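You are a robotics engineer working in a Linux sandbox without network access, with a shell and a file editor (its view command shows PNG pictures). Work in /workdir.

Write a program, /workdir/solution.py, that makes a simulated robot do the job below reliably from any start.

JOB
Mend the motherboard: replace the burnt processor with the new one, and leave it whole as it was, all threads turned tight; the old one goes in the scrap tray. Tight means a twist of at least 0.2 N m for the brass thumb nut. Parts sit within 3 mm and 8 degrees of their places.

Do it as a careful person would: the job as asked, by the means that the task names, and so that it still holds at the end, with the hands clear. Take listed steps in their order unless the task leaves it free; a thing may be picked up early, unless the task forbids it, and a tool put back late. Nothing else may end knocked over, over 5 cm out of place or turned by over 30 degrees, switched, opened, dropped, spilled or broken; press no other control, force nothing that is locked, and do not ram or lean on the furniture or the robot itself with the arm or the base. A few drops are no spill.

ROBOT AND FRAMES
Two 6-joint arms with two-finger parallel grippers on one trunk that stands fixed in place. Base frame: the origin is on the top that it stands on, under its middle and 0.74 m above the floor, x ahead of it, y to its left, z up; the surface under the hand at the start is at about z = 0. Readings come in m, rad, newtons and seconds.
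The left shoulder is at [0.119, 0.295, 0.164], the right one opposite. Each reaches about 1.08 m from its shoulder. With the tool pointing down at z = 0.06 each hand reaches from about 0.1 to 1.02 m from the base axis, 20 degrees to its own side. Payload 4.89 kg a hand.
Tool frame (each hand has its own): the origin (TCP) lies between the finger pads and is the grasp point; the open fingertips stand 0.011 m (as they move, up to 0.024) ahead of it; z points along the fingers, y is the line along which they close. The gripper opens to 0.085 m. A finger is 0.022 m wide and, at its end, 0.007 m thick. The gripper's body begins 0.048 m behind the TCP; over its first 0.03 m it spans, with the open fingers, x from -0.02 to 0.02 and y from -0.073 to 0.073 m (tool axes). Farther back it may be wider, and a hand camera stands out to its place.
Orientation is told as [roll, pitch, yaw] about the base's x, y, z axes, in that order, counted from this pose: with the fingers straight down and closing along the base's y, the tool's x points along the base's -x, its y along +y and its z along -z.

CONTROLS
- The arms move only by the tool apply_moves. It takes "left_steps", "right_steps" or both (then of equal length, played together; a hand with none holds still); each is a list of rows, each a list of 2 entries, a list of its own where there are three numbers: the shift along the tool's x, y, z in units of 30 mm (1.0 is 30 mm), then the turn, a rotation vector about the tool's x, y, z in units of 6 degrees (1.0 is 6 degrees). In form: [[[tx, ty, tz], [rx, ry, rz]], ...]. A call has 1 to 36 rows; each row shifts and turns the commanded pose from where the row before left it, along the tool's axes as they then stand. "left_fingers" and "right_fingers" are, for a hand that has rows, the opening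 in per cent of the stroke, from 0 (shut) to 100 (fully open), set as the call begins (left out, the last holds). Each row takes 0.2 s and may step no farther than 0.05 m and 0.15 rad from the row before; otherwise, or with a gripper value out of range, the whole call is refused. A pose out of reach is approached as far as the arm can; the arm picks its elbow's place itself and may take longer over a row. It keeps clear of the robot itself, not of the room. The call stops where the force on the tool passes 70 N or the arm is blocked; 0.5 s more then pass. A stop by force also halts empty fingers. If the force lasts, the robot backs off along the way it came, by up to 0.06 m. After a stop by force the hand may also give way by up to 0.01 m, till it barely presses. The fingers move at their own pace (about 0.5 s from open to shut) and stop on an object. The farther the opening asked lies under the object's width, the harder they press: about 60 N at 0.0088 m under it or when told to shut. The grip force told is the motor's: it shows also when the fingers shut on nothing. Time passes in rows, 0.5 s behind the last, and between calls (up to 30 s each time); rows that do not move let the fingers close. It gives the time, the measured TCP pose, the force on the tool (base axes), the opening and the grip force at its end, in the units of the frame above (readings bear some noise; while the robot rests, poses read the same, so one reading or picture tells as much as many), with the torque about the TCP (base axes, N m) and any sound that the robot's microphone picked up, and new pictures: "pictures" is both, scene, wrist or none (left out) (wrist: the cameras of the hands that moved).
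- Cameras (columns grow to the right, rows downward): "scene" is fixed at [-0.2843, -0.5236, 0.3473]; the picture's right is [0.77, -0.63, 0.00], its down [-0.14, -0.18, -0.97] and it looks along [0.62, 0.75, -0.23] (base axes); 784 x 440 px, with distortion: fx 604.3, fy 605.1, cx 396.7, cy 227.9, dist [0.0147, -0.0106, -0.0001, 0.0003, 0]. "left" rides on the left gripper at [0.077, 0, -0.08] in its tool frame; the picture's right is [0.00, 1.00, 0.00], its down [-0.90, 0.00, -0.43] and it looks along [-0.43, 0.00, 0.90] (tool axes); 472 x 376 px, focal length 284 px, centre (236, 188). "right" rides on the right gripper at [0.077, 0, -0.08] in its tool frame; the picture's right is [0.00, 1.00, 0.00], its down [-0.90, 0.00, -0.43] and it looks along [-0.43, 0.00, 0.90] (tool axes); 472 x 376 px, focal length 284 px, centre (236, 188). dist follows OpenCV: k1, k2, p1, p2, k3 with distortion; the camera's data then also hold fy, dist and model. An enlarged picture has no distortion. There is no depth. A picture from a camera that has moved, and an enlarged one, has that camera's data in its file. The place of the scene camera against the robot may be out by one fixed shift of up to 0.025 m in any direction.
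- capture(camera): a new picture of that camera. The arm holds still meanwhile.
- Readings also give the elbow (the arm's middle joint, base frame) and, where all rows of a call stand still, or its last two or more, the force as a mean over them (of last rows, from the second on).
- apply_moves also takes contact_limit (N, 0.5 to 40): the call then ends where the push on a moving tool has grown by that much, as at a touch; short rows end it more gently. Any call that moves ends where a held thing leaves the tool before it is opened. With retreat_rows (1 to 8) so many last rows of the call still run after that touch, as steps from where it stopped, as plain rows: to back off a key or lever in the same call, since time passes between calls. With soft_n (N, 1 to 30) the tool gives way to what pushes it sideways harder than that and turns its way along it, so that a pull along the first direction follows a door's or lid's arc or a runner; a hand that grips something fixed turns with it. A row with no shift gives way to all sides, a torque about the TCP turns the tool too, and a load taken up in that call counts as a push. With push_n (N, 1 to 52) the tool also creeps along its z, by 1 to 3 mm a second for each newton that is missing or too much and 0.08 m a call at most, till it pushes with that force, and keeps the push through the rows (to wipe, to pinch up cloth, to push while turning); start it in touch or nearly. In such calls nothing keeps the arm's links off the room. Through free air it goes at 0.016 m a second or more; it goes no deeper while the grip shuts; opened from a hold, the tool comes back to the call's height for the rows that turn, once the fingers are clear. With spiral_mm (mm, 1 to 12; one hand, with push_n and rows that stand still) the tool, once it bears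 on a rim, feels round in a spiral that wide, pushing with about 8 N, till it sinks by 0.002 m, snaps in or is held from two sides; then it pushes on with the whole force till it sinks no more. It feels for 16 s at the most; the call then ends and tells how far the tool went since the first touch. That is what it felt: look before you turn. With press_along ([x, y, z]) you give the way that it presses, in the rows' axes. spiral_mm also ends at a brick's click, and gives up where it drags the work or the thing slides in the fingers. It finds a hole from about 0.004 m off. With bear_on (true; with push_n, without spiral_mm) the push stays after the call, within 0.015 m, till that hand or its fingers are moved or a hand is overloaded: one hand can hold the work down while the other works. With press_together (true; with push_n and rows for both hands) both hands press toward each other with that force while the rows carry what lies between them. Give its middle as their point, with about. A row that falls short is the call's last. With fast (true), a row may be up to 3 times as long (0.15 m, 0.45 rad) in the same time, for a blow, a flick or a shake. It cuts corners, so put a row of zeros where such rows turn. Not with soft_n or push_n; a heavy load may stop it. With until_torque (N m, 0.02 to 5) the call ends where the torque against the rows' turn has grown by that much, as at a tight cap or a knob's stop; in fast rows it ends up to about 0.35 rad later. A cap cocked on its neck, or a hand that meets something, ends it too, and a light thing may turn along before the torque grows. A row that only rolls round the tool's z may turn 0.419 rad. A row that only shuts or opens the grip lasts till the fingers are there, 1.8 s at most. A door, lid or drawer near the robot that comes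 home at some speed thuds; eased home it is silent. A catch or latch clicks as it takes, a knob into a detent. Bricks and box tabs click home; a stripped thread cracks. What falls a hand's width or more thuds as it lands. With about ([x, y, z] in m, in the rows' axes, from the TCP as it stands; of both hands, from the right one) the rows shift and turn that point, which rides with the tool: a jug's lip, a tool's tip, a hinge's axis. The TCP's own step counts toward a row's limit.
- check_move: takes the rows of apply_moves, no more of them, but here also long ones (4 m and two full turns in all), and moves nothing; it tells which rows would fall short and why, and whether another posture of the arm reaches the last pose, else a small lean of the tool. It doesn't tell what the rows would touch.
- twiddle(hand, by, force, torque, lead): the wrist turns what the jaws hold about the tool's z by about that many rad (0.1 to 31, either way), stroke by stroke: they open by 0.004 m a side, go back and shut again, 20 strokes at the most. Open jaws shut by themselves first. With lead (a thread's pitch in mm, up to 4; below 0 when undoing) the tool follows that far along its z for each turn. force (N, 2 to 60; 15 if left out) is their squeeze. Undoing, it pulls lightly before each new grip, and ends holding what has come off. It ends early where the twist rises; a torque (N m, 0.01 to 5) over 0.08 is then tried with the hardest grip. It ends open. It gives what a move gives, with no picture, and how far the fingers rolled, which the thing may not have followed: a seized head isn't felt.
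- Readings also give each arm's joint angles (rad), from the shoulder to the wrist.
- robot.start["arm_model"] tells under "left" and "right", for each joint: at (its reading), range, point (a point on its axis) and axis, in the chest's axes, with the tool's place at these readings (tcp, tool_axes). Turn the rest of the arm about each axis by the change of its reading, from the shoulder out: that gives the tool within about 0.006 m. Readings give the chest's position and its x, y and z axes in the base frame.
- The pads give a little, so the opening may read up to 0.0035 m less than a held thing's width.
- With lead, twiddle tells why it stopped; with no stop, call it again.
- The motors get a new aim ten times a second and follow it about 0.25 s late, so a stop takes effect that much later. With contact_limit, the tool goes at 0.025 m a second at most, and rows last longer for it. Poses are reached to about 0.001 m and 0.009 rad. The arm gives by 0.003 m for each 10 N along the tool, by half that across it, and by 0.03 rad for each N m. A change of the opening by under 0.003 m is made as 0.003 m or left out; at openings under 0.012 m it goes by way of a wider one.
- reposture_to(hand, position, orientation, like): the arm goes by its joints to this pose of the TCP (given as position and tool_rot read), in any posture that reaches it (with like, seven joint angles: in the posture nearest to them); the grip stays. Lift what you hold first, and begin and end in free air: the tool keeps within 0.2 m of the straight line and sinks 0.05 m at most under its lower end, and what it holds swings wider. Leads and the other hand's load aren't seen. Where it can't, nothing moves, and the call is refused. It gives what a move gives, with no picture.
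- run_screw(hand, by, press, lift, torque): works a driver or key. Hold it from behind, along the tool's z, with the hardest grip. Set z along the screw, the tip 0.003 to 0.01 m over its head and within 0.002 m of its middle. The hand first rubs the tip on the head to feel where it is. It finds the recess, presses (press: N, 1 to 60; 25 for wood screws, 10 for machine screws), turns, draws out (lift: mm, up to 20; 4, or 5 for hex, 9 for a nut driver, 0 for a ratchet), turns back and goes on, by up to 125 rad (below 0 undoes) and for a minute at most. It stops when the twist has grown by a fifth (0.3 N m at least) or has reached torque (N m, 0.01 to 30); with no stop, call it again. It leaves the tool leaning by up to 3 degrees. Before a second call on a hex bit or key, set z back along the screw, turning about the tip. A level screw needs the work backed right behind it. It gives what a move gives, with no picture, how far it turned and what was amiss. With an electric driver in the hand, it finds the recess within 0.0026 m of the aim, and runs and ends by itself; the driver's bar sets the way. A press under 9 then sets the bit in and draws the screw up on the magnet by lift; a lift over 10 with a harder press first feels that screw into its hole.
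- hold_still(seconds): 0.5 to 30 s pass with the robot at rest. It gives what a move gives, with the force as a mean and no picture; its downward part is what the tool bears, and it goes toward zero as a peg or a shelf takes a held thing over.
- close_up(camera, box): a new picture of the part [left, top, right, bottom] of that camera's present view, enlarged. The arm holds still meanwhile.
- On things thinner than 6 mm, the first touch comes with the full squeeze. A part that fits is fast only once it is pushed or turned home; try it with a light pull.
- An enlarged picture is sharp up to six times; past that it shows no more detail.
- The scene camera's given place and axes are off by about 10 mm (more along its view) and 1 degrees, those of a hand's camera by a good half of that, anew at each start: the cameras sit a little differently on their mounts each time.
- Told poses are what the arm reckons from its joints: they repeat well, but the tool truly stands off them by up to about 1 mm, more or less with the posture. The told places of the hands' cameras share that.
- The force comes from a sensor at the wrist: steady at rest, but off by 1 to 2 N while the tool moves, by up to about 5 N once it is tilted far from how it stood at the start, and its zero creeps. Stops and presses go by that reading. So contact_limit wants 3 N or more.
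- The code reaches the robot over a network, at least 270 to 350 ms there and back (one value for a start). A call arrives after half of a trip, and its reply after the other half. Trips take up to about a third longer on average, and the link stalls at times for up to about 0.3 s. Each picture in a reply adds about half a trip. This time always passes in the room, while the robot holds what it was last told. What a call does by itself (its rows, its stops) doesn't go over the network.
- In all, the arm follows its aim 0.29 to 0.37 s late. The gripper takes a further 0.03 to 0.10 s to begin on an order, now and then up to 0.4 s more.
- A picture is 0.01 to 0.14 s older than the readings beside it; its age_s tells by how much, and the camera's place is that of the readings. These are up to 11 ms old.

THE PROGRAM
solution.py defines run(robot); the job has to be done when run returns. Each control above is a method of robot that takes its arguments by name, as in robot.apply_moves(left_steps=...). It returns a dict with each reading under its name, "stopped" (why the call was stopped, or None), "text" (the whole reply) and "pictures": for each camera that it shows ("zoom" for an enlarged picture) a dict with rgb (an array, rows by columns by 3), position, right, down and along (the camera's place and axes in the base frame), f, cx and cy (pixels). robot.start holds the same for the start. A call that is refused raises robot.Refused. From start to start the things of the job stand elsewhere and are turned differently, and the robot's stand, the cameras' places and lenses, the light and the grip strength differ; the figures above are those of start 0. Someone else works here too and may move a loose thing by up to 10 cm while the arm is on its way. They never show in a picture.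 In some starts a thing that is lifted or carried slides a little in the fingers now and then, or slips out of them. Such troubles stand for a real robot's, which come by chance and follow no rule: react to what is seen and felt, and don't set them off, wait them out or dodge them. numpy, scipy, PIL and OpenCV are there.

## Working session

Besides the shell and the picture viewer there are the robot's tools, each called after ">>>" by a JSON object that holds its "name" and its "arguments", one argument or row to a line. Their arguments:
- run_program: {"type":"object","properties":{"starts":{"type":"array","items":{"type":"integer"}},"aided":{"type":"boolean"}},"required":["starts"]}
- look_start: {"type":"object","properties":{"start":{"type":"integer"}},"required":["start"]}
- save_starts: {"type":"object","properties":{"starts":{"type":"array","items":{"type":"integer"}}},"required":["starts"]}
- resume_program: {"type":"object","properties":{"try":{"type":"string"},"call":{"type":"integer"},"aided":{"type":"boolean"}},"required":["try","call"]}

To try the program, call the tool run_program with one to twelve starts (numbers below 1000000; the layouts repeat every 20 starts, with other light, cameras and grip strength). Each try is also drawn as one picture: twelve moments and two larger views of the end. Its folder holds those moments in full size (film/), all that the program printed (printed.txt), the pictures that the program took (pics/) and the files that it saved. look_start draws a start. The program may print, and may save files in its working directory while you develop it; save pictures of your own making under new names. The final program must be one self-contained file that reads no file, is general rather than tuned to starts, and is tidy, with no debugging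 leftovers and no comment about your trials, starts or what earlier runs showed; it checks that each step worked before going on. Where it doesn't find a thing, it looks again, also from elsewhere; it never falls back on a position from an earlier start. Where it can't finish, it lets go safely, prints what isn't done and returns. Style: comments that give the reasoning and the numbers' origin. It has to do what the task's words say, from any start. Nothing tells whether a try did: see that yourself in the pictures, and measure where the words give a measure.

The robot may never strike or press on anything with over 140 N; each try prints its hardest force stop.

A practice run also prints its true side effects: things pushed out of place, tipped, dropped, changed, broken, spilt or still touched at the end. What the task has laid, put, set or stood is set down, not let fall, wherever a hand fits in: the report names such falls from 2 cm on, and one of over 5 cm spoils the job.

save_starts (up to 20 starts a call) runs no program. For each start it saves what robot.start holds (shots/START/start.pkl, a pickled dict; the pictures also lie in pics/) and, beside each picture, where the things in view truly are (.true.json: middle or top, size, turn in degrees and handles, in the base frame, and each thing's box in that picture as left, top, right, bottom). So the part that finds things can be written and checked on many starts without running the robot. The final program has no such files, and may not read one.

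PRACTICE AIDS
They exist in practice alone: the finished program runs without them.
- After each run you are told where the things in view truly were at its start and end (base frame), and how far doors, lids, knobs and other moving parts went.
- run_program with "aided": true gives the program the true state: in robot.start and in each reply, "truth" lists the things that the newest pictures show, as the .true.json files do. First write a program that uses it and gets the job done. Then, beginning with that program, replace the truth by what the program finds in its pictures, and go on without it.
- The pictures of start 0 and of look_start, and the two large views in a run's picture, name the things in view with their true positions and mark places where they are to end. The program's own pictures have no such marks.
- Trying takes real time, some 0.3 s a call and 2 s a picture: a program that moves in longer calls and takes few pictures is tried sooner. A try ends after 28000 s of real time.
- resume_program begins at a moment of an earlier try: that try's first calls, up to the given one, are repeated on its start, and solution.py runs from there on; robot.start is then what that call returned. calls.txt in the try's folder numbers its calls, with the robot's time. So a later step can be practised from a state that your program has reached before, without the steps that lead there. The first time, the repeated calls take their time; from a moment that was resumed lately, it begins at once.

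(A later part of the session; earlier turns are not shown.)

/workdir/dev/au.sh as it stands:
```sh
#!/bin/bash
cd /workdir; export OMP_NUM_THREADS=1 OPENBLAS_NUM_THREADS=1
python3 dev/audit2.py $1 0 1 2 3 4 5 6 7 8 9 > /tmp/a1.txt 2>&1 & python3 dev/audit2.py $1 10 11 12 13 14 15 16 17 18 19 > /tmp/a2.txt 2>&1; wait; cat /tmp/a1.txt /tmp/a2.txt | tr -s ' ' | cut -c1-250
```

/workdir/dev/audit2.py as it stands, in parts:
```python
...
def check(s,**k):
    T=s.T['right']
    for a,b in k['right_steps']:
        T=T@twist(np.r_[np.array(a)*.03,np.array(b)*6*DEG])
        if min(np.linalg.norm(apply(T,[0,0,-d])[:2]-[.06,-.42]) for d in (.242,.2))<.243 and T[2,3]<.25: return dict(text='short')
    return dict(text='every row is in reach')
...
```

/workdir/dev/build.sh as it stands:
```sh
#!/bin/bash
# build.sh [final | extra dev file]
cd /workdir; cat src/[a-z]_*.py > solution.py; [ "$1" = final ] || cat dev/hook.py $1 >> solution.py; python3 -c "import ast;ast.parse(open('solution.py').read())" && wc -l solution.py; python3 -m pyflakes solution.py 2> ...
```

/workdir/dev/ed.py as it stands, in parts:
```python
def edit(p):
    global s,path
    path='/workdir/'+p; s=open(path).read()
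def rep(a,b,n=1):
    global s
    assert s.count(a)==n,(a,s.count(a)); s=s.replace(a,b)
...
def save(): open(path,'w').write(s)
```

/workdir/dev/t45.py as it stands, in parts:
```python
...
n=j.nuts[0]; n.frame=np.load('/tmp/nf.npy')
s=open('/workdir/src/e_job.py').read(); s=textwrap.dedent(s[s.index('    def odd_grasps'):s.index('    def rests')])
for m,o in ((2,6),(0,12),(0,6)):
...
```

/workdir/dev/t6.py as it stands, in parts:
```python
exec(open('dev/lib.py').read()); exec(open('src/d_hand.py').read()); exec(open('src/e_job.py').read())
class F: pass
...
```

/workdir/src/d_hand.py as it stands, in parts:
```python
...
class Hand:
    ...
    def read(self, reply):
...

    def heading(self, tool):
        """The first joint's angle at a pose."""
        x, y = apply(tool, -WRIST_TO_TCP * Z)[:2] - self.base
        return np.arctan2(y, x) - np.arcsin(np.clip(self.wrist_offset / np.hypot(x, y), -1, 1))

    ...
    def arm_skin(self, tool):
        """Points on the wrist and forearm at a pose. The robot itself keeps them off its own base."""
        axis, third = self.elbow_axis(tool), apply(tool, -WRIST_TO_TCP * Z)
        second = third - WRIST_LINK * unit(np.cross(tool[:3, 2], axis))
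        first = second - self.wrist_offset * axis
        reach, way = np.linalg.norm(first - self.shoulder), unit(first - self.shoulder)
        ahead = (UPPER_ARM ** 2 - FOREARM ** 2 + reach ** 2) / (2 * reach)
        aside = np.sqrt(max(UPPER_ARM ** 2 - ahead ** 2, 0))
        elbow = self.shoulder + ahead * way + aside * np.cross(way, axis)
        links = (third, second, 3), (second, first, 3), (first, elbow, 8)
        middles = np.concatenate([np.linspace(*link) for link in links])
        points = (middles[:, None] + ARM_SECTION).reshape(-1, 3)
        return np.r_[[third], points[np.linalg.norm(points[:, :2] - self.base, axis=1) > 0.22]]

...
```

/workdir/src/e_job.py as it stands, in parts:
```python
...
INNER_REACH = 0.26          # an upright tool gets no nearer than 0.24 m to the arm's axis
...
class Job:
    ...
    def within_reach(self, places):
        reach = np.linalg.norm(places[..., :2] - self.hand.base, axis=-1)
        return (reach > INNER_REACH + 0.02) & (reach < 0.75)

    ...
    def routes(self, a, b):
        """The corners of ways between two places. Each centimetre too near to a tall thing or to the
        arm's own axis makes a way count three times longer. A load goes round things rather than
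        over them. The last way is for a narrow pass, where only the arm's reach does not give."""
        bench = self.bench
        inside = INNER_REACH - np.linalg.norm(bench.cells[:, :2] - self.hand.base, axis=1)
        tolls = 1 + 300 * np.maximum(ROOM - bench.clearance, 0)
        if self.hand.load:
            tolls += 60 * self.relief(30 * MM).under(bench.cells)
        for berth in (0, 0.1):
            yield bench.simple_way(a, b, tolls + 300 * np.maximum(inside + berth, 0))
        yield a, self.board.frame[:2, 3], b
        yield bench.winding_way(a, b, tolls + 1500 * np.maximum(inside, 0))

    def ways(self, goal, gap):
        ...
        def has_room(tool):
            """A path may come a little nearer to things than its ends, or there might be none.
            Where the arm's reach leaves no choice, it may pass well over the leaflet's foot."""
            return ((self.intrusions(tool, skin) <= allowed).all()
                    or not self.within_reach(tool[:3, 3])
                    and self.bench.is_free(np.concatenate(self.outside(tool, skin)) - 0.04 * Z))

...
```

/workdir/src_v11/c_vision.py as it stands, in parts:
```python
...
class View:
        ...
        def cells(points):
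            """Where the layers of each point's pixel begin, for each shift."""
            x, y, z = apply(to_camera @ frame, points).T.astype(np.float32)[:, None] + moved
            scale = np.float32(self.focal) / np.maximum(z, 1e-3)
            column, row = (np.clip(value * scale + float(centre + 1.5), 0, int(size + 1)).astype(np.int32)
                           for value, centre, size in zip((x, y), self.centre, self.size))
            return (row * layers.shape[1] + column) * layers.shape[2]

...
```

```bash
cd /workdir && cat > /tmp/p4.py <<'EOF'
exec(open('dev/ed.py').read())
edit('src/d_hand.py')
rep('''    def heading(self, tool):''','''    def reach(self, places):
        """How far places are from the first joint's axis."""
        return np.linalg.norm(places[..., :2] - self.base, axis=-1)

    def heading(self, tool):''')
rep("points[np.linalg.norm(points[:, :2] - self.base, axis=1) > 0.22]","points[self.reach(points) > 0.22]")
save()
edit('src/e_job.py')
rep("reach = np.linalg.norm(places[..., :2] - self.hand.base, axis=-1)","reach = self.hand.reach(places)")
rep("INNER_REACH - np.linalg.norm(bench.cells[:, :2] - self.hand.base, axis=1)","INNER_REACH - self.hand.reach(bench.cells)")
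rep("or not self.within_reach(tool[:3, 3])","or hand.reach(tool[:3, 3]) < INNER_REACH + 0.02")
save()
EOF
python3 /tmp/p4.py; sed -i 's/if min(np.linalg.norm(apply(T,\[0,0,-d\])\[:2\]-\[.06,-.42\]) for d in (.242,.2))<.243 and T\[2,3\]<.25/if np.linalg.norm(apply(T,[0,0,-.242])[:2]-[.06,-.42])<(.243 if T[0,3]>.1 else .2) and T[2,3]<.25/' dev/audit2.py; grep -n "T\[2,3\]<.25" dev/audit2.py; time dev/au.sh 3
```

```text
8:        if np.linalg.norm(apply(T,[0,0,-.242])[:2]-[.06,-.42])<(.243 if T[0,3]>.1 else .2) and T[2,3]<.25: return dict(text='short')
0 060_start160 clear 12/34 rows [549, 399] 3s
0 059_start440 clear 12/34 rows [548, 398] 3s
0 049_start420 clear 12/34 rows [549, 399] 3s
1 060_start161 clear 12/33 rows [567, 469] 4s
1 059_start441 clear 12/31 rows [560, 445] 4s
1 049_start421 clear 12/31 rows [557, 440] 4s
2 060_start162 clear 12/34 rows [626, 344] 4s
2 059_start442 clear 12/34 rows [626, 346] 4s
2 049_start422 clear 12/31 rows [647, 340] 4s
3 060_start163 clear 12/30 rows [551, 338] 3s
3 059_start443 clear 12/30 rows [545, 338] 4s
3 043_start403 clear 12/30 rows [544, 330] 4s
4 060_start164 clear 12/34 rows [549, 381] 3s
4 049_start424 clear 12/34 rows [549, 375] 4s
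4 016_start4 clear 12/34 rows [546, 340] 4s
5 060_start165 clear 12/34 rows [606, 411] 4s
5 059_start445 clear 12/34 rows [630, 412] 4s
5 043_start405 clear 12/34 rows [608, 412] 4s
6 060_start166 clear 12/30 rows [591, 480] 5s
6 059_start446 clear 12/28 rows [594, 479] 6s
6 043_start406 clear 12/28 rows [591, 476] 5s
7 060_start167 clear 12/31 rows [610, 398] 4s
7 049_start427 clear 12/34 rows [607, 399] 4s
7 015_start7 clear 12/31 rows [612, 396] 4s
8 060_start168 clear 12/32 rows [548, 370] 4s
8 059_start448 clear 12/32 rows [568, 379] 4s
8 043_start408 clear 12/32 rows [549, 373] 4s
9 060_start169 clear 12/32 rows [542, 328] 4s
9 043_start409 clear 12/32 rows [542, 328] 4s
9 028_start49 clear 12/32 rows [542, 327] 4s
10 060_start170 clear 12/34 rows [543, 402] 3s
10 059_start450 clear 12/30 rows [541, 404] 3s
10 049_start430 clear 12/28 rows [545, 400] 3s
11 060_start171 clear 12/35 rows [564, 376] 3s
11 059_start451 clear 12/35 rows [548, 337] 3s
11 043_start411 clear 12/35 rows [564, 373] 4s
12 049_start432 clear 12/35 rows [552, 395] 3s
12 017_start12 clear 12/34 rows [551, 391] 3s
13 059_start453 clear 12/35 rows [535, 325] 3s
13 043_start413 clear 12/35 rows [537, 332] 3s
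13 017_start13 clear 12/35 rows [542, 330] 3s
14 049_start434 clear 12/34 rows [550, 349] 4s
14 035_start234 clear 12/30 rows [553, 346] 4s
14 017_start14 clear 12/30 rows [553, 345] 4s
15 049_start435 clear 12/33 rows [564, 424] 4s
15 035_start295 clear 12/33 rows [565, 428] 4s
15 028_start55 clear 12/33 rows [565, 434] 4s
16 059_start456 clear 12/28 rows [566, 402] 4s
16 049_start436 clear 12/28 rows [565, 388] 4s
16 043_start416 clear 12/28 rows [568, 341] 4s
17 049_start437 clear 12/34 rows [536, 328] 4s
17 043_start417 clear 12/34 rows [536, 329] 4s
17 035_start217 clear 12/34 rows [537, 329] 4s
18 059_start458 clear 12/34 rows [648, 418] 4s
18 043_start418 clear 12/34 rows [621, 358] 4s
18 020_start18 clear 12/31 rows [627, 355] 4s
19 049_start439 clear 12/34 rows [548, 333] 4s
19 021_start19 clear 12/34 rows [548, 340] 4s
real	2m1.073s
user	3m21.896s
sys	0m19.155s
```

```bash
cd /workdir && dev/build.sh >/dev/null; timeout 500 python3 dev/mock.py 4 2>&1 | tail -5; dev/build.sh final && cp solution.py final_v6.py && rm -rf src_v12 && cp -r src src_v12; awk 'length>110' solution.py; sed -n '/def routes/,/def straightened/p' solution.py
```

```text
767 The motherboard is mended.
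770 done 770.5000000000177
2191 solution.py
    def routes(self, a, b):
        """The corners of ways between two places. Each centimetre too near to a tall thing or to the
        arm's own axis makes a way count three times longer. A load goes round things rather than
        over them. The last way is for a narrow pass, where only the arm's reach does not give."""
        bench = self.bench
        inside = INNER_REACH - self.hand.reach(bench.cells)
        tolls = 1 + 300 * np.maximum(ROOM - bench.clearance, 0)
        if self.hand.load:
            tolls += 60 * self.relief(30 * MM).under(bench.cells)
        for berth in (0, 0.1):
            yield bench.simple_way(a, b, tolls + 300 * np.maximum(inside + berth, 0))
        yield a, self.board.frame[:2, 3], b
        yield bench.winding_way(a, b, tolls + 1500 * np.maximum(inside, 0))

    def ways(self, goal, gap):
        """Paths to a pose, round tall things and over low ones, the best first. They differ in
        their route and in where the tool turns; the last ones go over everything."""
        def has_room(tool):
            """A path may come a little nearer to things than its ends, or there might be none.
            Where the arm's reach leaves no choice, it may pass well over the leaflet's foot."""
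            return ((self.intrusions(tool, skin) <= allowed).all()
                    or hand.reach(tool[:3, 3]) < INNER_REACH + 0.02
                    and self.bench.is_free(np.concatenate(self.outside(tool, skin)) - 0.04 * Z))

        hand, skin = self.hand, self.skin(gap)
        step = CARRY_STEP if hand.load else ROW_SHIFT
        start, end = hand.tool[:3, 3], goal[:3, 3]
        axes_at, angle = hand.turning(goal)
        if distance(hand.tool, goal) < 4 * MM and angle < 4 * DEG:      # all but straight up or down
            yield hand.line(goal, step)
        allowed = np.maximum(self.intrusions(hand.tool, skin), self.intrusions(goal, skin)) + Bench.CELL
        for lift, route in product((0, OVER_LEAFLET), self.routes(start[:2], end[:2])):
            corners = np.repeat([[*place, start[2]] for place in route], 2, axis=0)
            even = np.cumsum(np.linalg.norm(np.diff(corners, axis=0, prepend=[start]), axis=1) + 1e-9)
            sudden = [np.arange(len(corners)) > 2 * k for k in np.roll(range(len(route)), -1)]
            for shares in (even / even[-1], *sudden):
                way = hand.stations(corners, shares, angle, step)
                tools = [pose(axes_at(share), place) for *place, share in way]
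                heights = self.safe_heights(tools, gap) + lift
                heights[[0, -1]] = np.maximum(heights[[0, -1]], [start[2], end[2]])
                # Climb and sink at a slope of 1.5; in a turn the camera goes round at 0.1 m.
                legs = np.diff(way, axis=0, prepend=way[:1]) * [1, 1, 0, 0.1 * angle]
                gone = np.cumsum(np.linalg.norm(legs, axis=1))
                way[:, 2] = (heights - 1.5 * np.abs(gone - gone[:, None])).max(1)
                way = np.r_[way[:1], way, [[*end, 1]]]
                path = hand.through(way[:, :3], way[:, 3], goal, min(1.5 * step, ROW_SHIFT + 2 * MM))
                if all(has_room(tool) and not hand.locks(tool, 30 * DEG) for tool in path):
                    yield path

    def straightened(self, tool, gap=None, most=FAR_LEAN):
```

>>> {"name": "run_program", "arguments": {
  "starts": [306,326,301,307,312,313,314,315,316,317,318,319]
}}

```text
start 306: the program ran to its end; ended at 1099 s after 580 calls; force stops 0; side effects: none; picture: runs/064_start306/film.png
truly, at the start (base frame, m): new processor middle [0.046, -0.144, 0.019], turned -64.0 degrees; heat sink middle [0.165, 0.05, 0.044], turned -90.0 degrees; clamp bar middle [0.165, 0.05, 0.06], turned -90.0 degrees; brass thumb nut middle [0.165, 0.1, 0.073], turned -90.0 degrees; brass thumb nut middle [0.165, 0.0, 0.073], turned -90.0 degrees; cooling fan middle [0.165, 0.05, 0.083], turned -90.0 degrees; scrap tray inside top [0.25, -0.22, 0.004], turned -90.0 degrees; cooler leaflet middle [0.423, -0.035, 0.133], turned -90.0 degrees
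truly, at the end (base frame, m): heat sink middle [0.164, 0.05, 0.045], turned -90.0 degrees; clamp bar middle [0.164, 0.05, 0.06], turned -90.0 degrees; brass thumb nut middle [0.165, 0.1, 0.073], turned -12.0 degrees; brass thumb nut middle [0.165, 0.0, 0.073], turned 138.0 degrees; cooling fan middle [0.165, 0.05, 0.083], turned -90.0 degrees; burnt processor middle [0.25, -0.221, 0.007], turned -180.0 degrees; scrap tray inside top [0.25, -0.22, 0.004], turned -90.0 degrees; scrap tray middle [0.25, -0.22, 0.013], turned -90.0 degrees; cooler leaflet middle [0.423, -0.035, 0.133], turned -90.0 degrees; pink pad middle [0.045, -0.144, 0.008], turned -64.0 degrees
The motherboard is mended.

start 326: the program ran to its end; ended at 1137 s after 587 calls; force stops 0; side effects: none; picture: runs/064_start326/film.png
truly, at the start (base frame, m): new processor middle [0.045, -0.144, 0.019], turned -64.0 degrees; heat sink middle [0.165, 0.05, 0.044], turned -90.0 degrees; clamp bar middle [0.165, 0.05, 0.06], turned -90.0 degrees; brass thumb nut middle [0.165, 0.1, 0.073], turned -90.0 degrees; brass thumb nut middle [0.165, 0.0, 0.073], turned -90.0 degrees; cooling fan middle [0.165, 0.05, 0.083], turned -90.0 degrees; scrap tray inside top [0.25, -0.22, 0.004], turned -90.0 degrees; cooler leaflet middle [0.423, -0.035, 0.133], turned -90.0 degrees
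truly, at the end (base frame, m): heat sink middle [0.165, 0.05, 0.045], turned -90.0 degrees; clamp bar middle [0.165, 0.05, 0.06], turned -90.0 degrees; brass thumb nut middle [0.165, 0.1, 0.073], turned -11.0 degrees; brass thumb nut middle [0.165, 0.0, 0.073], turned 148.0 degrees; cooling fan middle [0.165, 0.05, 0.083], turned -90.0 degrees; burnt processor middle [0.25, -0.22, 0.007], turned 1.0 degrees; scrap tray inside top [0.25, -0.22, 0.004], turned -90.0 degrees; scrap tray middle [0.25, -0.22, 0.013], turned -90.0 degrees; cooler leaflet middle [0.423, -0.035, 0.133], turned -90.0 degrees; pink pad middle [0.046, -0.144, 0.008], turned -64.0 degrees
Looking for the heat sink.
The motherboard is mended.

start 301: the program ran to its end; ended at 1273 s after 664 calls; force stops 0; side effects: none; picture: runs/064_start301/film.png
truly, at the start (base frame, m): heat sink middle [0.165, 0.05, 0.044], turned -90.0 degrees; clamp bar middle [0.165, 0.05, 0.06], turned -90.0 degrees; brass thumb nut middle [0.165, 0.1, 0.073], turned -90.0 degrees; brass thumb nut middle [0.165, 0.0, 0.073], turned -90.0 degrees; cooling fan middle [0.165, 0.05, 0.083], turned -90.0 degrees; scrap tray inside top [0.25, -0.22, 0.004], turned -90.0 degrees; cooler leaflet middle [0.421, 0.094, 0.133], turned -97.0 degrees
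truly, at the end (base frame, m): heat sink middle [0.165, 0.05, 0.045], turned -91.0 degrees; clamp bar middle [0.165, 0.05, 0.06], turned -90.0 degrees; brass thumb nut middle [0.165, 0.1, 0.073], turned -11.0 degrees; brass thumb nut middle [0.165, 0.0, 0.073], turned -7.0 degrees; cooling fan middle [0.165, 0.05, 0.083], turned -90.0 degrees; burnt processor middle [0.25, -0.224, 0.007], turned -178.0 degrees; scrap tray inside top [0.25, -0.228, 0.004], turned -88.0 degrees; scrap tray middle [0.25, -0.228, 0.013], turned -88.0 degrees; pink pad middle [0.089, -0.096, 0.008], turned -107.0 degrees; cooler leaflet middle [0.421, 0.094, 0.133], turned -97.0 degrees
The clamp bar has slipped out of the fingers.
Looking for the clamp bar.
Looking for the heat sink.
The first thumb nut has slipped out of the fingers.
Looking for the first thumb nut.
The motherboard is mended.

start 307: the program ran to its end; ended at 1400 s after 781 calls; force stops 0; side effects: none; picture: runs/064_start307/film.png
truly, at the start (base frame, m): new processor middle [0.008, -0.202, 0.019], turned -125.0 degrees; heat sink middle [0.165, -0.05, 0.044], turned -90.0 degrees; clamp bar middle [0.165, -0.05, 0.06], turned -90.0 degrees; brass thumb nut middle [0.165, 0.0, 0.073], turned -90.0 degrees; brass thumb nut middle [0.165, -0.1, 0.073], turned -90.0 degrees; cooling fan middle [0.165, -0.05, 0.083], turned -90.0 degrees; cooler leaflet middle [0.405, 0.067, 0.133], turned -82.0 degrees
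truly, at the end (base frame, m): heat sink middle [0.165, -0.05, 0.045], turned -90.0 degrees; clamp bar middle [0.165, -0.05, 0.06], turned -90.0 degrees; brass thumb nut middle [0.165, 0.0, 0.073], turned -19.0 degrees; brass thumb nut middle [0.165, -0.1, 0.073], turned 21.0 degrees; cooling fan middle [0.165, -0.05, 0.083], turned -90.0 degrees; burnt processor middle [0.251, -0.321, 0.007], turned -180.0 degrees; scrap tray inside top [0.25, -0.32, 0.004], turned -90.0 degrees; scrap tray middle [0.25, -0.32, 0.013], turned -90.0 degrees; pink pad middle [0.008, -0.202, 0.008], turned -125.0 degrees; cooler leaflet middle [0.403, 0.073, 0.133], turned -82.0 degrees
The new processor has slipped out of the fingers.
Looking for the new processor.
Looking for the new processor.
The new processor has slipped out of the fingers.
Looking for the new processor.
The second thumb nut has slipped out of the fingers.
Looking for the second thumb nut.
Looking for the second thumb nut.
The motherboard is mended.

start 312: the program ran to its end; ended at 996 s after 558 calls; force stops 0; side effects: none; picture: runs/064_start312/film.png
truly, at the start (base frame, m): new processor middle [0.066, -0.118, 0.019], turned -99.0 degrees; heat sink middle [0.165, 0.05, 0.044], turned -90.0 degrees; clamp bar middle [0.165, 0.05, 0.06], turned -90.0 degrees; brass thumb nut middle [0.165, 0.1, 0.073], turned -90.0 degrees; brass thumb nut middle [0.165, 0.0, 0.073], turned -90.0 degrees; cooling fan middle [0.165, 0.05, 0.083], turned -90.0 degrees; cooler leaflet middle [0.398, 0.162, 0.133], turned -97.0 degrees
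truly, at the end (base frame, m): heat sink middle [0.165, 0.05, 0.045], turned -90.0 degrees; clamp bar middle [0.164, 0.05, 0.061], turned -90.0 degrees; brass thumb nut middle [0.165, 0.0, 0.073], turned -149.0 degrees; cooling fan middle [0.165, 0.05, 0.083], turned -90.0 degrees; burnt processor middle [0.25, -0.22, 0.007], turned 1.0 degrees; scrap tray inside top [0.25, -0.22, 0.004], turned -90.0 degrees; scrap tray middle [0.25, -0.22, 0.013], turned -90.0 degrees; pink pad middle [0.066, -0.118, 0.008], turned -99.0 degrees; cooler leaflet middle [0.398, 0.162, 0.133], turned -97.0 degrees
The motherboard is mended.

start 313: the program ran to its end; ended at 1054 s after 562 calls; force stops 0; side effects: none; picture: runs/064_start313/film.png
truly, at the start (base frame, m): new processor middle [0.075, -0.166, 0.019], turned -72.0 degrees; heat sink middle [0.165, 0.05, 0.044], turned -90.0 degrees; clamp bar middle [0.165, 0.05, 0.06], turned -90.0 degrees; brass thumb nut middle [0.165, 0.1, 0.073], turned -90.0 degrees; brass thumb nut middle [0.165, 0.0, 0.073], turned -90.0 degrees; cooling fan middle [0.165, 0.05, 0.083], turned -90.0 degrees; scrap tray inside top [0.25, -0.22, 0.004], turned -90.0 degrees; cooler leaflet middle [0.51, 0.042, 0.133], turned -85.0 degrees; scrap tray middle [0.25, -0.22, 0.013], turned -90.0 degrees
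truly, at the end (base frame, m): heat sink middle [0.165, 0.05, 0.044], turned -91.0 degrees; clamp bar middle [0.164, 0.051, 0.06], turned -90.0 degrees; brass thumb nut middle [0.165, 0.1, 0.073], turned 2.0 degrees; brass thumb nut middle [0.165, 0.0, 0.073], turned 85.0 degrees; cooling fan middle [0.165, 0.05, 0.083], turned -90.0 degrees; burnt processor middle [0.251, -0.22, 0.007], turned -180.0 degrees; scrap tray inside top [0.25, -0.22, 0.004], turned -90.0 degrees; scrap tray middle [0.25, -0.22, 0.013], turned -90.0 degrees; pink pad middle [0.075, -0.166, 0.008], turned -72.0 degrees; cooler leaflet middle [0.51, 0.042, 0.133], turned -85.0 degrees
The motherboard is mended.

start 314: the program ran to its end; ended at 1020 s after 561 calls; force stops 0; side effects: none; picture: runs/064_start314/film.png
truly, at the start (base frame, m): new processor middle [0.035, -0.174, 0.019], turned -67.0 degrees; heat sink middle [0.165, 0.05, 0.044], turned -90.0 degrees; clamp bar middle [0.165, 0.05, 0.06], turned -90.0 degrees; brass thumb nut middle [0.165, 0.1, 0.073], turned -90.0 degrees; brass thumb nut middle [0.165, 0.0, 0.073], turned -90.0 degrees; cooling fan middle [0.165, 0.05, 0.083], turned -90.0 degrees; scrap tray inside top [0.25, -0.22, 0.004], turned -90.0 degrees; cooler leaflet middle [0.484, 0.078, 0.133], turned -78.0 degrees
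truly, at the end (base frame, m): heat sink middle [0.165, 0.05, 0.045], turned -90.0 degrees; clamp bar middle [0.164, 0.051, 0.061], turned -90.0 degrees; brass thumb nut middle [0.165, 0.1, 0.073], turned -39.0 degrees; brass thumb nut middle [0.165, 0.0, 0.073], turned -147.0 degrees; cooling fan middle [0.165, 0.05, 0.083], turned -90.0 degrees; burnt processor middle [0.25, -0.22, 0.007], turned -179.0 degrees; scrap tray inside top [0.25, -0.22, 0.004], turned -90.0 degrees; scrap tray middle [0.25, -0.22, 0.013], turned -90.0 degrees; pink pad middle [0.036, -0.174, 0.008], turned -67.0 degrees; cooler leaflet middle [0.484, 0.078, 0.133], turned -78.0 degrees
The motherboard is mended.

start 315: the program ran to its end; ended at 1133 s after 606 calls; force stops 0; side effects: none; picture: runs/064_start315/film.png
truly, at the start (base frame, m): new processor middle [0.119, -0.067, 0.019], turned -64.0 degrees; heat sink middle [0.165, 0.15, 0.044], turned -90.0 degrees; clamp bar middle [0.165, 0.15, 0.06], turned -90.0 degrees; brass thumb nut middle [0.165, 0.2, 0.073], turned -90.0 degrees; brass thumb nut middle [0.165, 0.1, 0.073], turned -90.0 degrees; cooling fan middle [0.165, 0.15, 0.083], turned -90.0 degrees; scrap tray inside top [0.25, -0.12, 0.004], turned -90.0 degrees; cooler leaflet middle [0.497, 0.076, 0.133], turned -106.0 degrees; scrap tray middle [0.25, -0.12, 0.013], turned -90.0 degrees
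truly, at the end (base frame, m): heat sink middle [0.165, 0.15, 0.045], turned -91.0 degrees; clamp bar middle [0.165, 0.151, 0.06], turned -91.0 degrees; brass thumb nut middle [0.165, 0.2, 0.073], turned -100.0 degrees; brass thumb nut middle [0.165, 0.1, 0.073], turned 139.0 degrees; cooling fan middle [0.165, 0.15, 0.083], turned -90.0 degrees; burnt processor middle [0.25, -0.119, 0.007], turned 0.0 degrees; scrap tray inside top [0.25, -0.12, 0.004], turned -90.0 degrees; scrap tray middle [0.25, -0.12, 0.013], turned -90.0 degrees; pink pad middle [0.119, -0.067, 0.008], turned -64.0 degrees; cooler leaflet middle [0.497, 0.076, 0.133], turned -106.0 degrees
The motherboard is mended.

start 316: the program ran to its end; ended at 1074 s after 568 calls; force stops 0; side effects: none; picture: runs/064_start316/film.png
truly, at the start (base frame, m): new processor middle [0.04, -0.11, 0.019], turned -118.0 degrees; heat sink middle [0.165, 0.1, 0.044], turned -90.0 degrees; clamp bar middle [0.165, 0.1, 0.06], turned -90.0 degrees; brass thumb nut middle [0.165, 0.15, 0.073], turned -90.0 degrees; brass thumb nut middle [0.165, 0.05, 0.073], turned -90.0 degrees; cooling fan middle [0.165, 0.1, 0.083], turned -90.0 degrees; scrap tray inside top [0.25, -0.17, 0.004], turned -90.0 degrees; cooler leaflet middle [0.488, 0.101, 0.133], turned -102.0 degrees; scrap tray middle [0.25, -0.17, 0.013], turned -90.0 degrees
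truly, at the end (base frame, m): heat sink middle [0.165, 0.1, 0.045], turned -90.0 degrees; clamp bar middle [0.165, 0.101, 0.06], turned -90.0 degrees; brass thumb nut middle [0.165, 0.15, 0.073], turned 73.0 degrees; brass thumb nut middle [0.165, 0.05, 0.073], turned 177.0 degrees; cooling fan middle [0.165, 0.1, 0.083], turned -90.0 degrees; burnt processor middle [0.252, -0.171, 0.007], turned 1.0 degrees; scrap tray inside top [0.25, -0.17, 0.004], turned -90.0 degrees; scrap tray middle [0.25, -0.17, 0.013], turned -90.0 degrees; pink pad middle [0.04, -0.11, 0.008], turned -118.0 degrees; cooler leaflet middle [0.488, 0.101, 0.133], turned -102.0 degrees
The motherboard is mended.

start 317: the program ran to its end; ended at 1139 s after 626 calls; force stops 0; side effects: none; picture: runs/064_start317/film.png
truly, at the start (base frame, m): new processor middle [0.104, 0.0, 0.019], turned -71.0 degrees; heat sink middle [0.165, 0.15, 0.044], turned -90.0 degrees; clamp bar middle [0.165, 0.15, 0.06], turned -90.0 degrees; brass thumb nut middle [0.165, 0.2, 0.073], turned -90.0 degrees; brass thumb nut middle [0.165, 0.1, 0.073], turned -90.0 degrees; cooling fan middle [0.165, 0.15, 0.083], turned -90.0 degrees; scrap tray inside top [0.25, -0.12, 0.004], turned -90.0 degrees; cooler leaflet middle [0.496, 0.034, 0.133], turned -95.0 degrees; scrap tray middle [0.25, -0.12, 0.013], turned -90.0 degrees
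truly, at the end (base frame, m): heat sink middle [0.165, 0.15, 0.045], turned -90.0 degrees; clamp bar middle [0.165, 0.15, 0.06], turned -90.0 degrees; brass thumb nut middle [0.165, 0.2, 0.073], turned -94.0 degrees; brass thumb nut middle [0.165, 0.1, 0.073], turned 145.0 degrees; cooling fan middle [0.165, 0.15, 0.083], turned -90.0 degrees; burnt processor middle [0.25, -0.12, 0.007], turned 0.0 degrees; scrap tray inside top [0.25, -0.12, 0.004], turned -90.0 degrees; scrap tray middle [0.25, -0.12, 0.013], turned -90.0 degrees; pink pad middle [0.104, 0.0, 0.008], turned -71.0 degrees; cooler leaflet middle [0.496, 0.034, 0.133], turned -95.0 degrees
Looking for the second thumb nut.
The motherboard is mended.

start 318: the program ran to its end; ended at 1160 s after 609 calls; force stops 0; side effects: none; picture: runs/064_start318/film.png
truly, at the start (base frame, m): new processor middle [0.042, -0.178, 0.019], turned -125.0 degrees; heat sink middle [0.165, -0.05, 0.044], turned -90.0 degrees; clamp bar middle [0.165, -0.05, 0.06], turned -90.0 degrees; brass thumb nut middle [0.165, 0.0, 0.073], turned -90.0 degrees; brass thumb nut middle [0.165, -0.1, 0.073], turned -90.0 degrees; cooling fan middle [0.165, -0.05, 0.083], turned -90.0 degrees; cooler leaflet middle [0.452, -0.032, 0.133], turned -81.0 degrees; scrap tray middle [0.25, -0.32, 0.013], turned -90.0 degrees
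truly, at the end (base frame, m): heat sink middle [0.165, -0.05, 0.045], turned -90.0 degrees; clamp bar middle [0.164, -0.049, 0.061], turned -90.0 degrees; brass thumb nut middle [0.165, 0.0, 0.073], turned -53.0 degrees; brass thumb nut middle [0.165, -0.1, 0.073], turned -99.0 degrees; cooling fan middle [0.165, -0.05, 0.083], turned -90.0 degrees; burnt processor middle [0.251, -0.321, 0.007], turned -179.0 degrees; scrap tray inside top [0.25, -0.32, 0.004], turned -90.0 degrees; scrap tray middle [0.25, -0.32, 0.013], turned -90.0 degrees; pink pad middle [0.041, -0.177, 0.008], turned -125.0 degrees; cooler leaflet middle [0.452, -0.032, 0.133], turned -81.0 degrees
The motherboard is mended.

start 319: the program ran to its end; ended at 1023 s after 558 calls; force stops 0; side effects: none; picture: runs/064_start319/film.png
truly, at the start (base frame, m): new processor middle [0.046, -0.147, 0.019], turned -115.0 degrees; heat sink middle [0.165, 0.05, 0.044], turned -90.0 degrees; clamp bar middle [0.165, 0.05, 0.06], turned -90.0 degrees; brass thumb nut middle [0.165, 0.1, 0.073], turned -90.0 degrees; brass thumb nut middle [0.165, 0.0, 0.073], turned -90.0 degrees; cooling fan middle [0.165, 0.05, 0.083], turned -90.0 degrees; scrap tray inside top [0.25, -0.22, 0.004], turned -90.0 degrees; cooler leaflet middle [0.499, 0.067, 0.133], turned -77.0 degrees; scrap tray middle [0.25, -0.22, 0.013], turned -90.0 degrees
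truly, at the end (base frame, m): heat sink middle [0.165, 0.05, 0.045], turned -90.0 degrees; clamp bar middle [0.165, 0.051, 0.06], turned -90.0 degrees; brass thumb nut middle [0.165, 0.1, 0.073], turned -15.0 degrees; brass thumb nut middle [0.165, 0.0, 0.073], turned 171.0 degrees; cooling fan middle [0.165, 0.05, 0.083], turned -90.0 degrees; burnt processor middle [0.251, -0.22, 0.007], turned 0.0 degrees; scrap tray inside top [0.25, -0.22, 0.004], turned -90.0 degrees; scrap tray middle [0.25, -0.22, 0.013], turned -90.0 degrees; pink pad middle [0.046, -0.147, 0.008], turned -115.0 degrees; cooler leaflet middle [0.499, 0.067, 0.133], turned -77.0 degrees
The motherboard is mended.
```

```bash
cd /workdir; cat dev/verify.py; python3 dev/verify.py 060; cp pics/m.png pics/v060.png; python3 dev/verify.py 064; cp pics/m.png pics/v064.png; ls runs/064_start307; head -c 1500 runs/064_start307/calls.txt
```

```text
"""for each run: the seated new processor (measured) and the finished cooler"""
exec(open('/workdir/dev/recal.py').read())
ims=[]; shape=processor_shape('grey','green')
for d in sorted(glob.glob('/workdir/runs/%s_start*'%sys.argv[1])):
    run=d.split('/')[-1]; cal=recal(run); _,files=files_of(run); seat=cal['b']@shift(z=.026); best=None
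    for k,f in enumerate(files):
        if 'zoom' not in f or k<34: continue
        v=load(f,cal['e'],.085,cal['c'])
        if v.tool[2,3]<.1 or distance(v.tool,seat)>.03: continue
        fit=find([v],shape,seat,(.003,.003,0),(0,0,4*DEG),.001,RESTING,count=1)
        if fit.met>.6 and fit.colour>.4: best=(v,fit); break
    v,fit=best; print(run,'processor off its seat (mm, deg):',six(inv(seat)@fit.frame),'met %.2f'%fit.met)
    ims+=[draw(v,[],.5,run[9:]),draw(load(files[-4]),[],.5,run[9:]),draw(load(files[-3]),[],.5,run[9:])]
mont(ims,6)
060_start160 processor off its seat (mm, deg): [0.36 0.13 0.04] [ 0.   -0.01  0.08] met 0.79
060_start161 processor off its seat (mm, deg): [0.07 0.01 0.02] [-0.02  0.    0.47] met 0.81
060_start162 processor off its seat (mm, deg): [ 0.31 -0.26 -0.08] [-0.03  0.    0.47] met 0.86
060_start163 processor off its seat (mm, deg): [-0.26 -0.35  0.02] [ 0.    0.01 -0.1 ] met 0.78
060_start164 processor off its seat (mm, deg): [-0.01  0.2  -0.06] [-0.01  0.    0.12] met 0.85
060_start165 processor off its seat (mm, deg): [ 0.21 -0.01 -0.04] [-0.01  0.01 -0.97] met 0.88
064_start301 processor off its seat (mm, deg): [-0.25 -0.41  0.02] [-0.01 -0.    0.44] met 0.82
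064_start306 processor off its seat (mm, deg): [ 0.3  -0.08  0.05] [-0.    0.   -0.13] met 0.77
064_start307 processor off its seat (mm, deg): [-0.05 -0.42 -0.08] [-0.02  0.   -0.07] met 0.85
064_start312 processor off its seat (mm, deg): [-0.3   0.18 -0.03] [-0.02  0.   -0.21] met 0.82
064_start313 processor off its seat (mm, deg): [ 0.48 -0.49  0.02] [-0.01 -0.01 -0.45] met 0.78
064_start314 processor off its seat (mm, deg): [-0.27  0.46 -0.03] [-0.02 -0.   -0.08] met 0.83
064_start315 processor off its seat (mm, deg): [ 0.49 -0.38 -0.06] [-0.01  0.01  0.02] met 0.85
064_start316 processor off its seat (mm, deg): [ 0.29 -0.09 -0.06] [-0.02  0.01 -1.14] met 0.80
064_start317 processor off its seat (mm, deg): [ 0.09 -0.11  0.03] [-0.01 -0.   -0.14] met 0.79
064_start318 processor off its seat (mm, deg): [ 0.19 -0.13 -0.05] [-0.02  0.01 -0.62] met 0.85
064_start319 processor off its seat (mm, deg): [-0.41 -0.54  0.02] [-0.01  0.    0.09] met 0.84
064_start326 processor off its seat (mm, deg): [ 0.39 -0.46 -0.05] [-0.02  0.01 -0.2 ] met 0.86
cal.npz
calls.txt
film
film.png
pics
printed.txt
solution.py
1 1.4 s apply_moves
2 4.0 s apply_moves
3 5.7 s apply_moves
4 9.3 s apply_moves
5 9.6 s capture
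6 12.6 s apply_moves
7 12.9 s capture
8 15.2 s apply_moves
9 15.6 s capture
10 21.8 s apply_moves
11 22.1 s check_move
12 24.1 s apply_moves
13 24.4 s capture
14 25.2 s check_move
15 28.8 s apply_moves
16 29.1 s capture
17 29.9 s check_move
18 31.6 s apply_moves
19 32.0 s capture
20 32.7 s check_move
21 36.9 s apply_moves
22 37.2 s capture
23 38.0 s check_move
24 40.0 s apply_moves
25 40.3 s capture
26 41.1 s check_move
27 44.6 s apply_moves
28 45.0 s capture
29 45.8 s check_move
30 47.5 s apply_moves
31 47.9 s capture
32 48.6 s check_move
33 52.1 s apply_moves
34 52.5 s capture
35 53.2 s check_move
36 54.8 s apply_moves
37 55.1 s capture
38 56.6 s check_move
39 57.0 s check_move
40 64.2 s apply_moves
41 64.5 s close_up
42 65.3 s check_move
43 65.6 s check_move
44 67.0 s apply_moves
45 68.3 s apply_moves
46 70.7 s apply_moves
47 72.2 s apply_moves
48 72.6 s close_up
49 75.0 s apply_moves
50 75.4 s check_move
51 75.8 s check_move
52 83.0 s apply_moves
53 86.7 s apply_moves
54 88.0 s apply_moves
55 89.8 s apply_moves
56 90.1 s check_move
57 90.5 s check_move
58 92.0 s apply_moves
59 92.4 s close_up
60 93.2 s check_move
61 98.0 s apply_moves
62 99.3 s apply_moves
63 101.3 s apply_moves
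64 104.0 s apply_moves
65 105.4 s apply_moves
66 105.7 s close_up
67 107.2 s apply_moves
68 108.5 s apply_moves
69 112.5 s apply_moves
70 113.8 s apply_moves
71 117.8 s apply_moves
72 119.2 s apply_moveTraceback (most recent call last):
  File "/workdir/dev/verify.py", line 12, in <module>
    v,fit=best; print(run,'processor off its seat (mm, deg):',six(inv(seat)@fit.frame),'met %.2f'%fit.met)
    ^^^^^
TypeError: cannot unpack non-iterable NoneType object
```

```bash
cd /workdir && sed -i 's/^    v,fit=best; print/    if best is None: print(run,"no seated processor seen"); continue\n    v,fit=best; print/' dev/verify.py && python3 dev/verify.py 060; cp pics/m.png pics/v060.png; cat dev/recal.py dev/mkmap.py; ls runs/064_start307/film
```

```text
060_start160 processor off its seat (mm, deg): [0.36 0.13 0.04] [ 0.   -0.01  0.08] met 0.79
060_start161 processor off its seat (mm, deg): [0.07 0.01 0.02] [-0.02  0.    0.47] met 0.81
060_start162 processor off its seat (mm, deg): [ 0.31 -0.26 -0.08] [-0.03  0.    0.47] met 0.86
060_start163 processor off its seat (mm, deg): [-0.26 -0.35  0.02] [ 0.    0.01 -0.1 ] met 0.78
060_start164 processor off its seat (mm, deg): [-0.01  0.2  -0.06] [-0.01  0.    0.12] met 0.85
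060_start165 processor off its seat (mm, deg): [ 0.21 -0.01 -0.04] [-0.01  0.01 -0.97] met 0.88
060_start166 no seated processor seen
060_start167 processor off its seat (mm, deg): [-0.2  -0.26 -0.07] [-0.03  0.01  0.65] met 0.84
060_start168 processor off its seat (mm, deg): [ 0.31 -0.3   0.04] [-0.   -0.    0.27] met 0.81
060_start169 processor off its seat (mm, deg): [ 0.18 -0.09 -0.  ] [-0.02 -0.   -1.26] met 0.84
060_start170 processor off its seat (mm, deg): [ 0.22 -0.03  0.01] [-0.01 -0.    0.78] met 0.81
060_start171 processor off its seat (mm, deg): [ 0.04  0.29 -0.06] [-0.01  0.01 -0.04] met 0.86
"""calibration of a run without a log; kth(run,k) gives its k-th picture"""
exec(open('/workdir/dev/t10.py').read().split("if __name__")[0])
import os
def files_of(run):
    d=glob.glob('/workdir/runs/%s*/'%run)[0]
    return d,sorted((f for f in glob.glob(d+'pics/*.png') if '/000_' not in f),key=lambda f:int(f.split('/')[-1].split('_')[0]))
def recal(run):
    d,files=files_of(run)
    if os.path.exists(d+'cal.npz'): return np.load(d+'cal.npz')
    wide=[]
    for f in files:
        if 'zoom' in f: break
        wide.append(load(f))
    samples=np.concatenate([chroma(v.rgb[:250:4,::4]).reshape(-1,2) for v in wide[:3]]); mode=np.median(samples,axis=0)
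    for _ in range(5): mode=samples[np.linalg.norm(samples-mode,axis=1)<0.12].mean(0)
    for v in wide: v.bench_chroma=mode
    k=int(run.split('start')[1])%20; shape=board_shape()
    t=[t for t in json.load(open(glob.glob('/workdir/shots/%d/pics/*scene.true.json'%k)[0]))if 'fan' in t['name']] if 0 else None
    best=max((find([wide[-1]],shape,shift(.165,by),(0.03,0.03,0.021),(0,0,4*DEG),3*MM,LOOSE,count=2) for by in (-.05,.05,.1,.15)),key=merit)
    rough=shift(*best.frame[:2,3])@turn(z=yaw_of(best.frame)); sight=[]
    for v in wide[3:]:
        fit=find([v],shape,rough,(0.03,0.03,0.021),(0,0,4*DEG),3*MM,LOOSE,count=2)
        if fit.met>.55:
            seen,px,_=v.outline(shape,fit.frame); sight.append((v,shape.points[seen][::3],px[::3]))
    spread=np.array([8*MM]*3+[0.6*DEG]*3+[0.03,0.03,5*DEG])
    def unk(x):
        x=x*spread; return twist(x[:6]),shift(*rough[:2,3]+x[6:8])@turn(z=yaw_of(rough)+x[8])
    def mis(x):
        e,f=unk(x); return np.concatenate([x]+[(v.project(apply(inv(v.told@e)@f,p))-px).ravel()/1.5 for v,p,px in sight])
    s=np.zeros(9)
    for loss in ('soft_l1','cauchy'): s=optimize.least_squares(mis,s,loss=loss).x
    e,b=unk(s); np.savez(d+'cal.npz',e=e,b=b,c=mode); return np.load(d+'cal.npz')
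def kth(run,k,gap=.085):
    cal=recal(run); v=load(files_of(run)[1][k-1],cal['e'],gap,cal['c']); v.board=cal['b']; return v
"""map.png and cal.npz of a run without a log"""
exec(open('/workdir/dev/recal.py').read())
run=sys.argv[1]; cal=recal(run); d,files=files_of(run); b=Bench()
for f in files:
    if 'zoom' in f: break
    b.add(load(f,cal['e'],.085,cal['c']))
cv2.imwrite(d+'map.png',np.dstack([b.bare.reshape(b.form)*255]*3).astype(np.uint8))
00_0s.png
01_45s.png
02_99s.png
03_146s.png
04_211s.png
05_331s.png
06_464s.png
07_724s.png
08_851s.png
09_1000s.png
10_1249s.png
11_1400s.png
```

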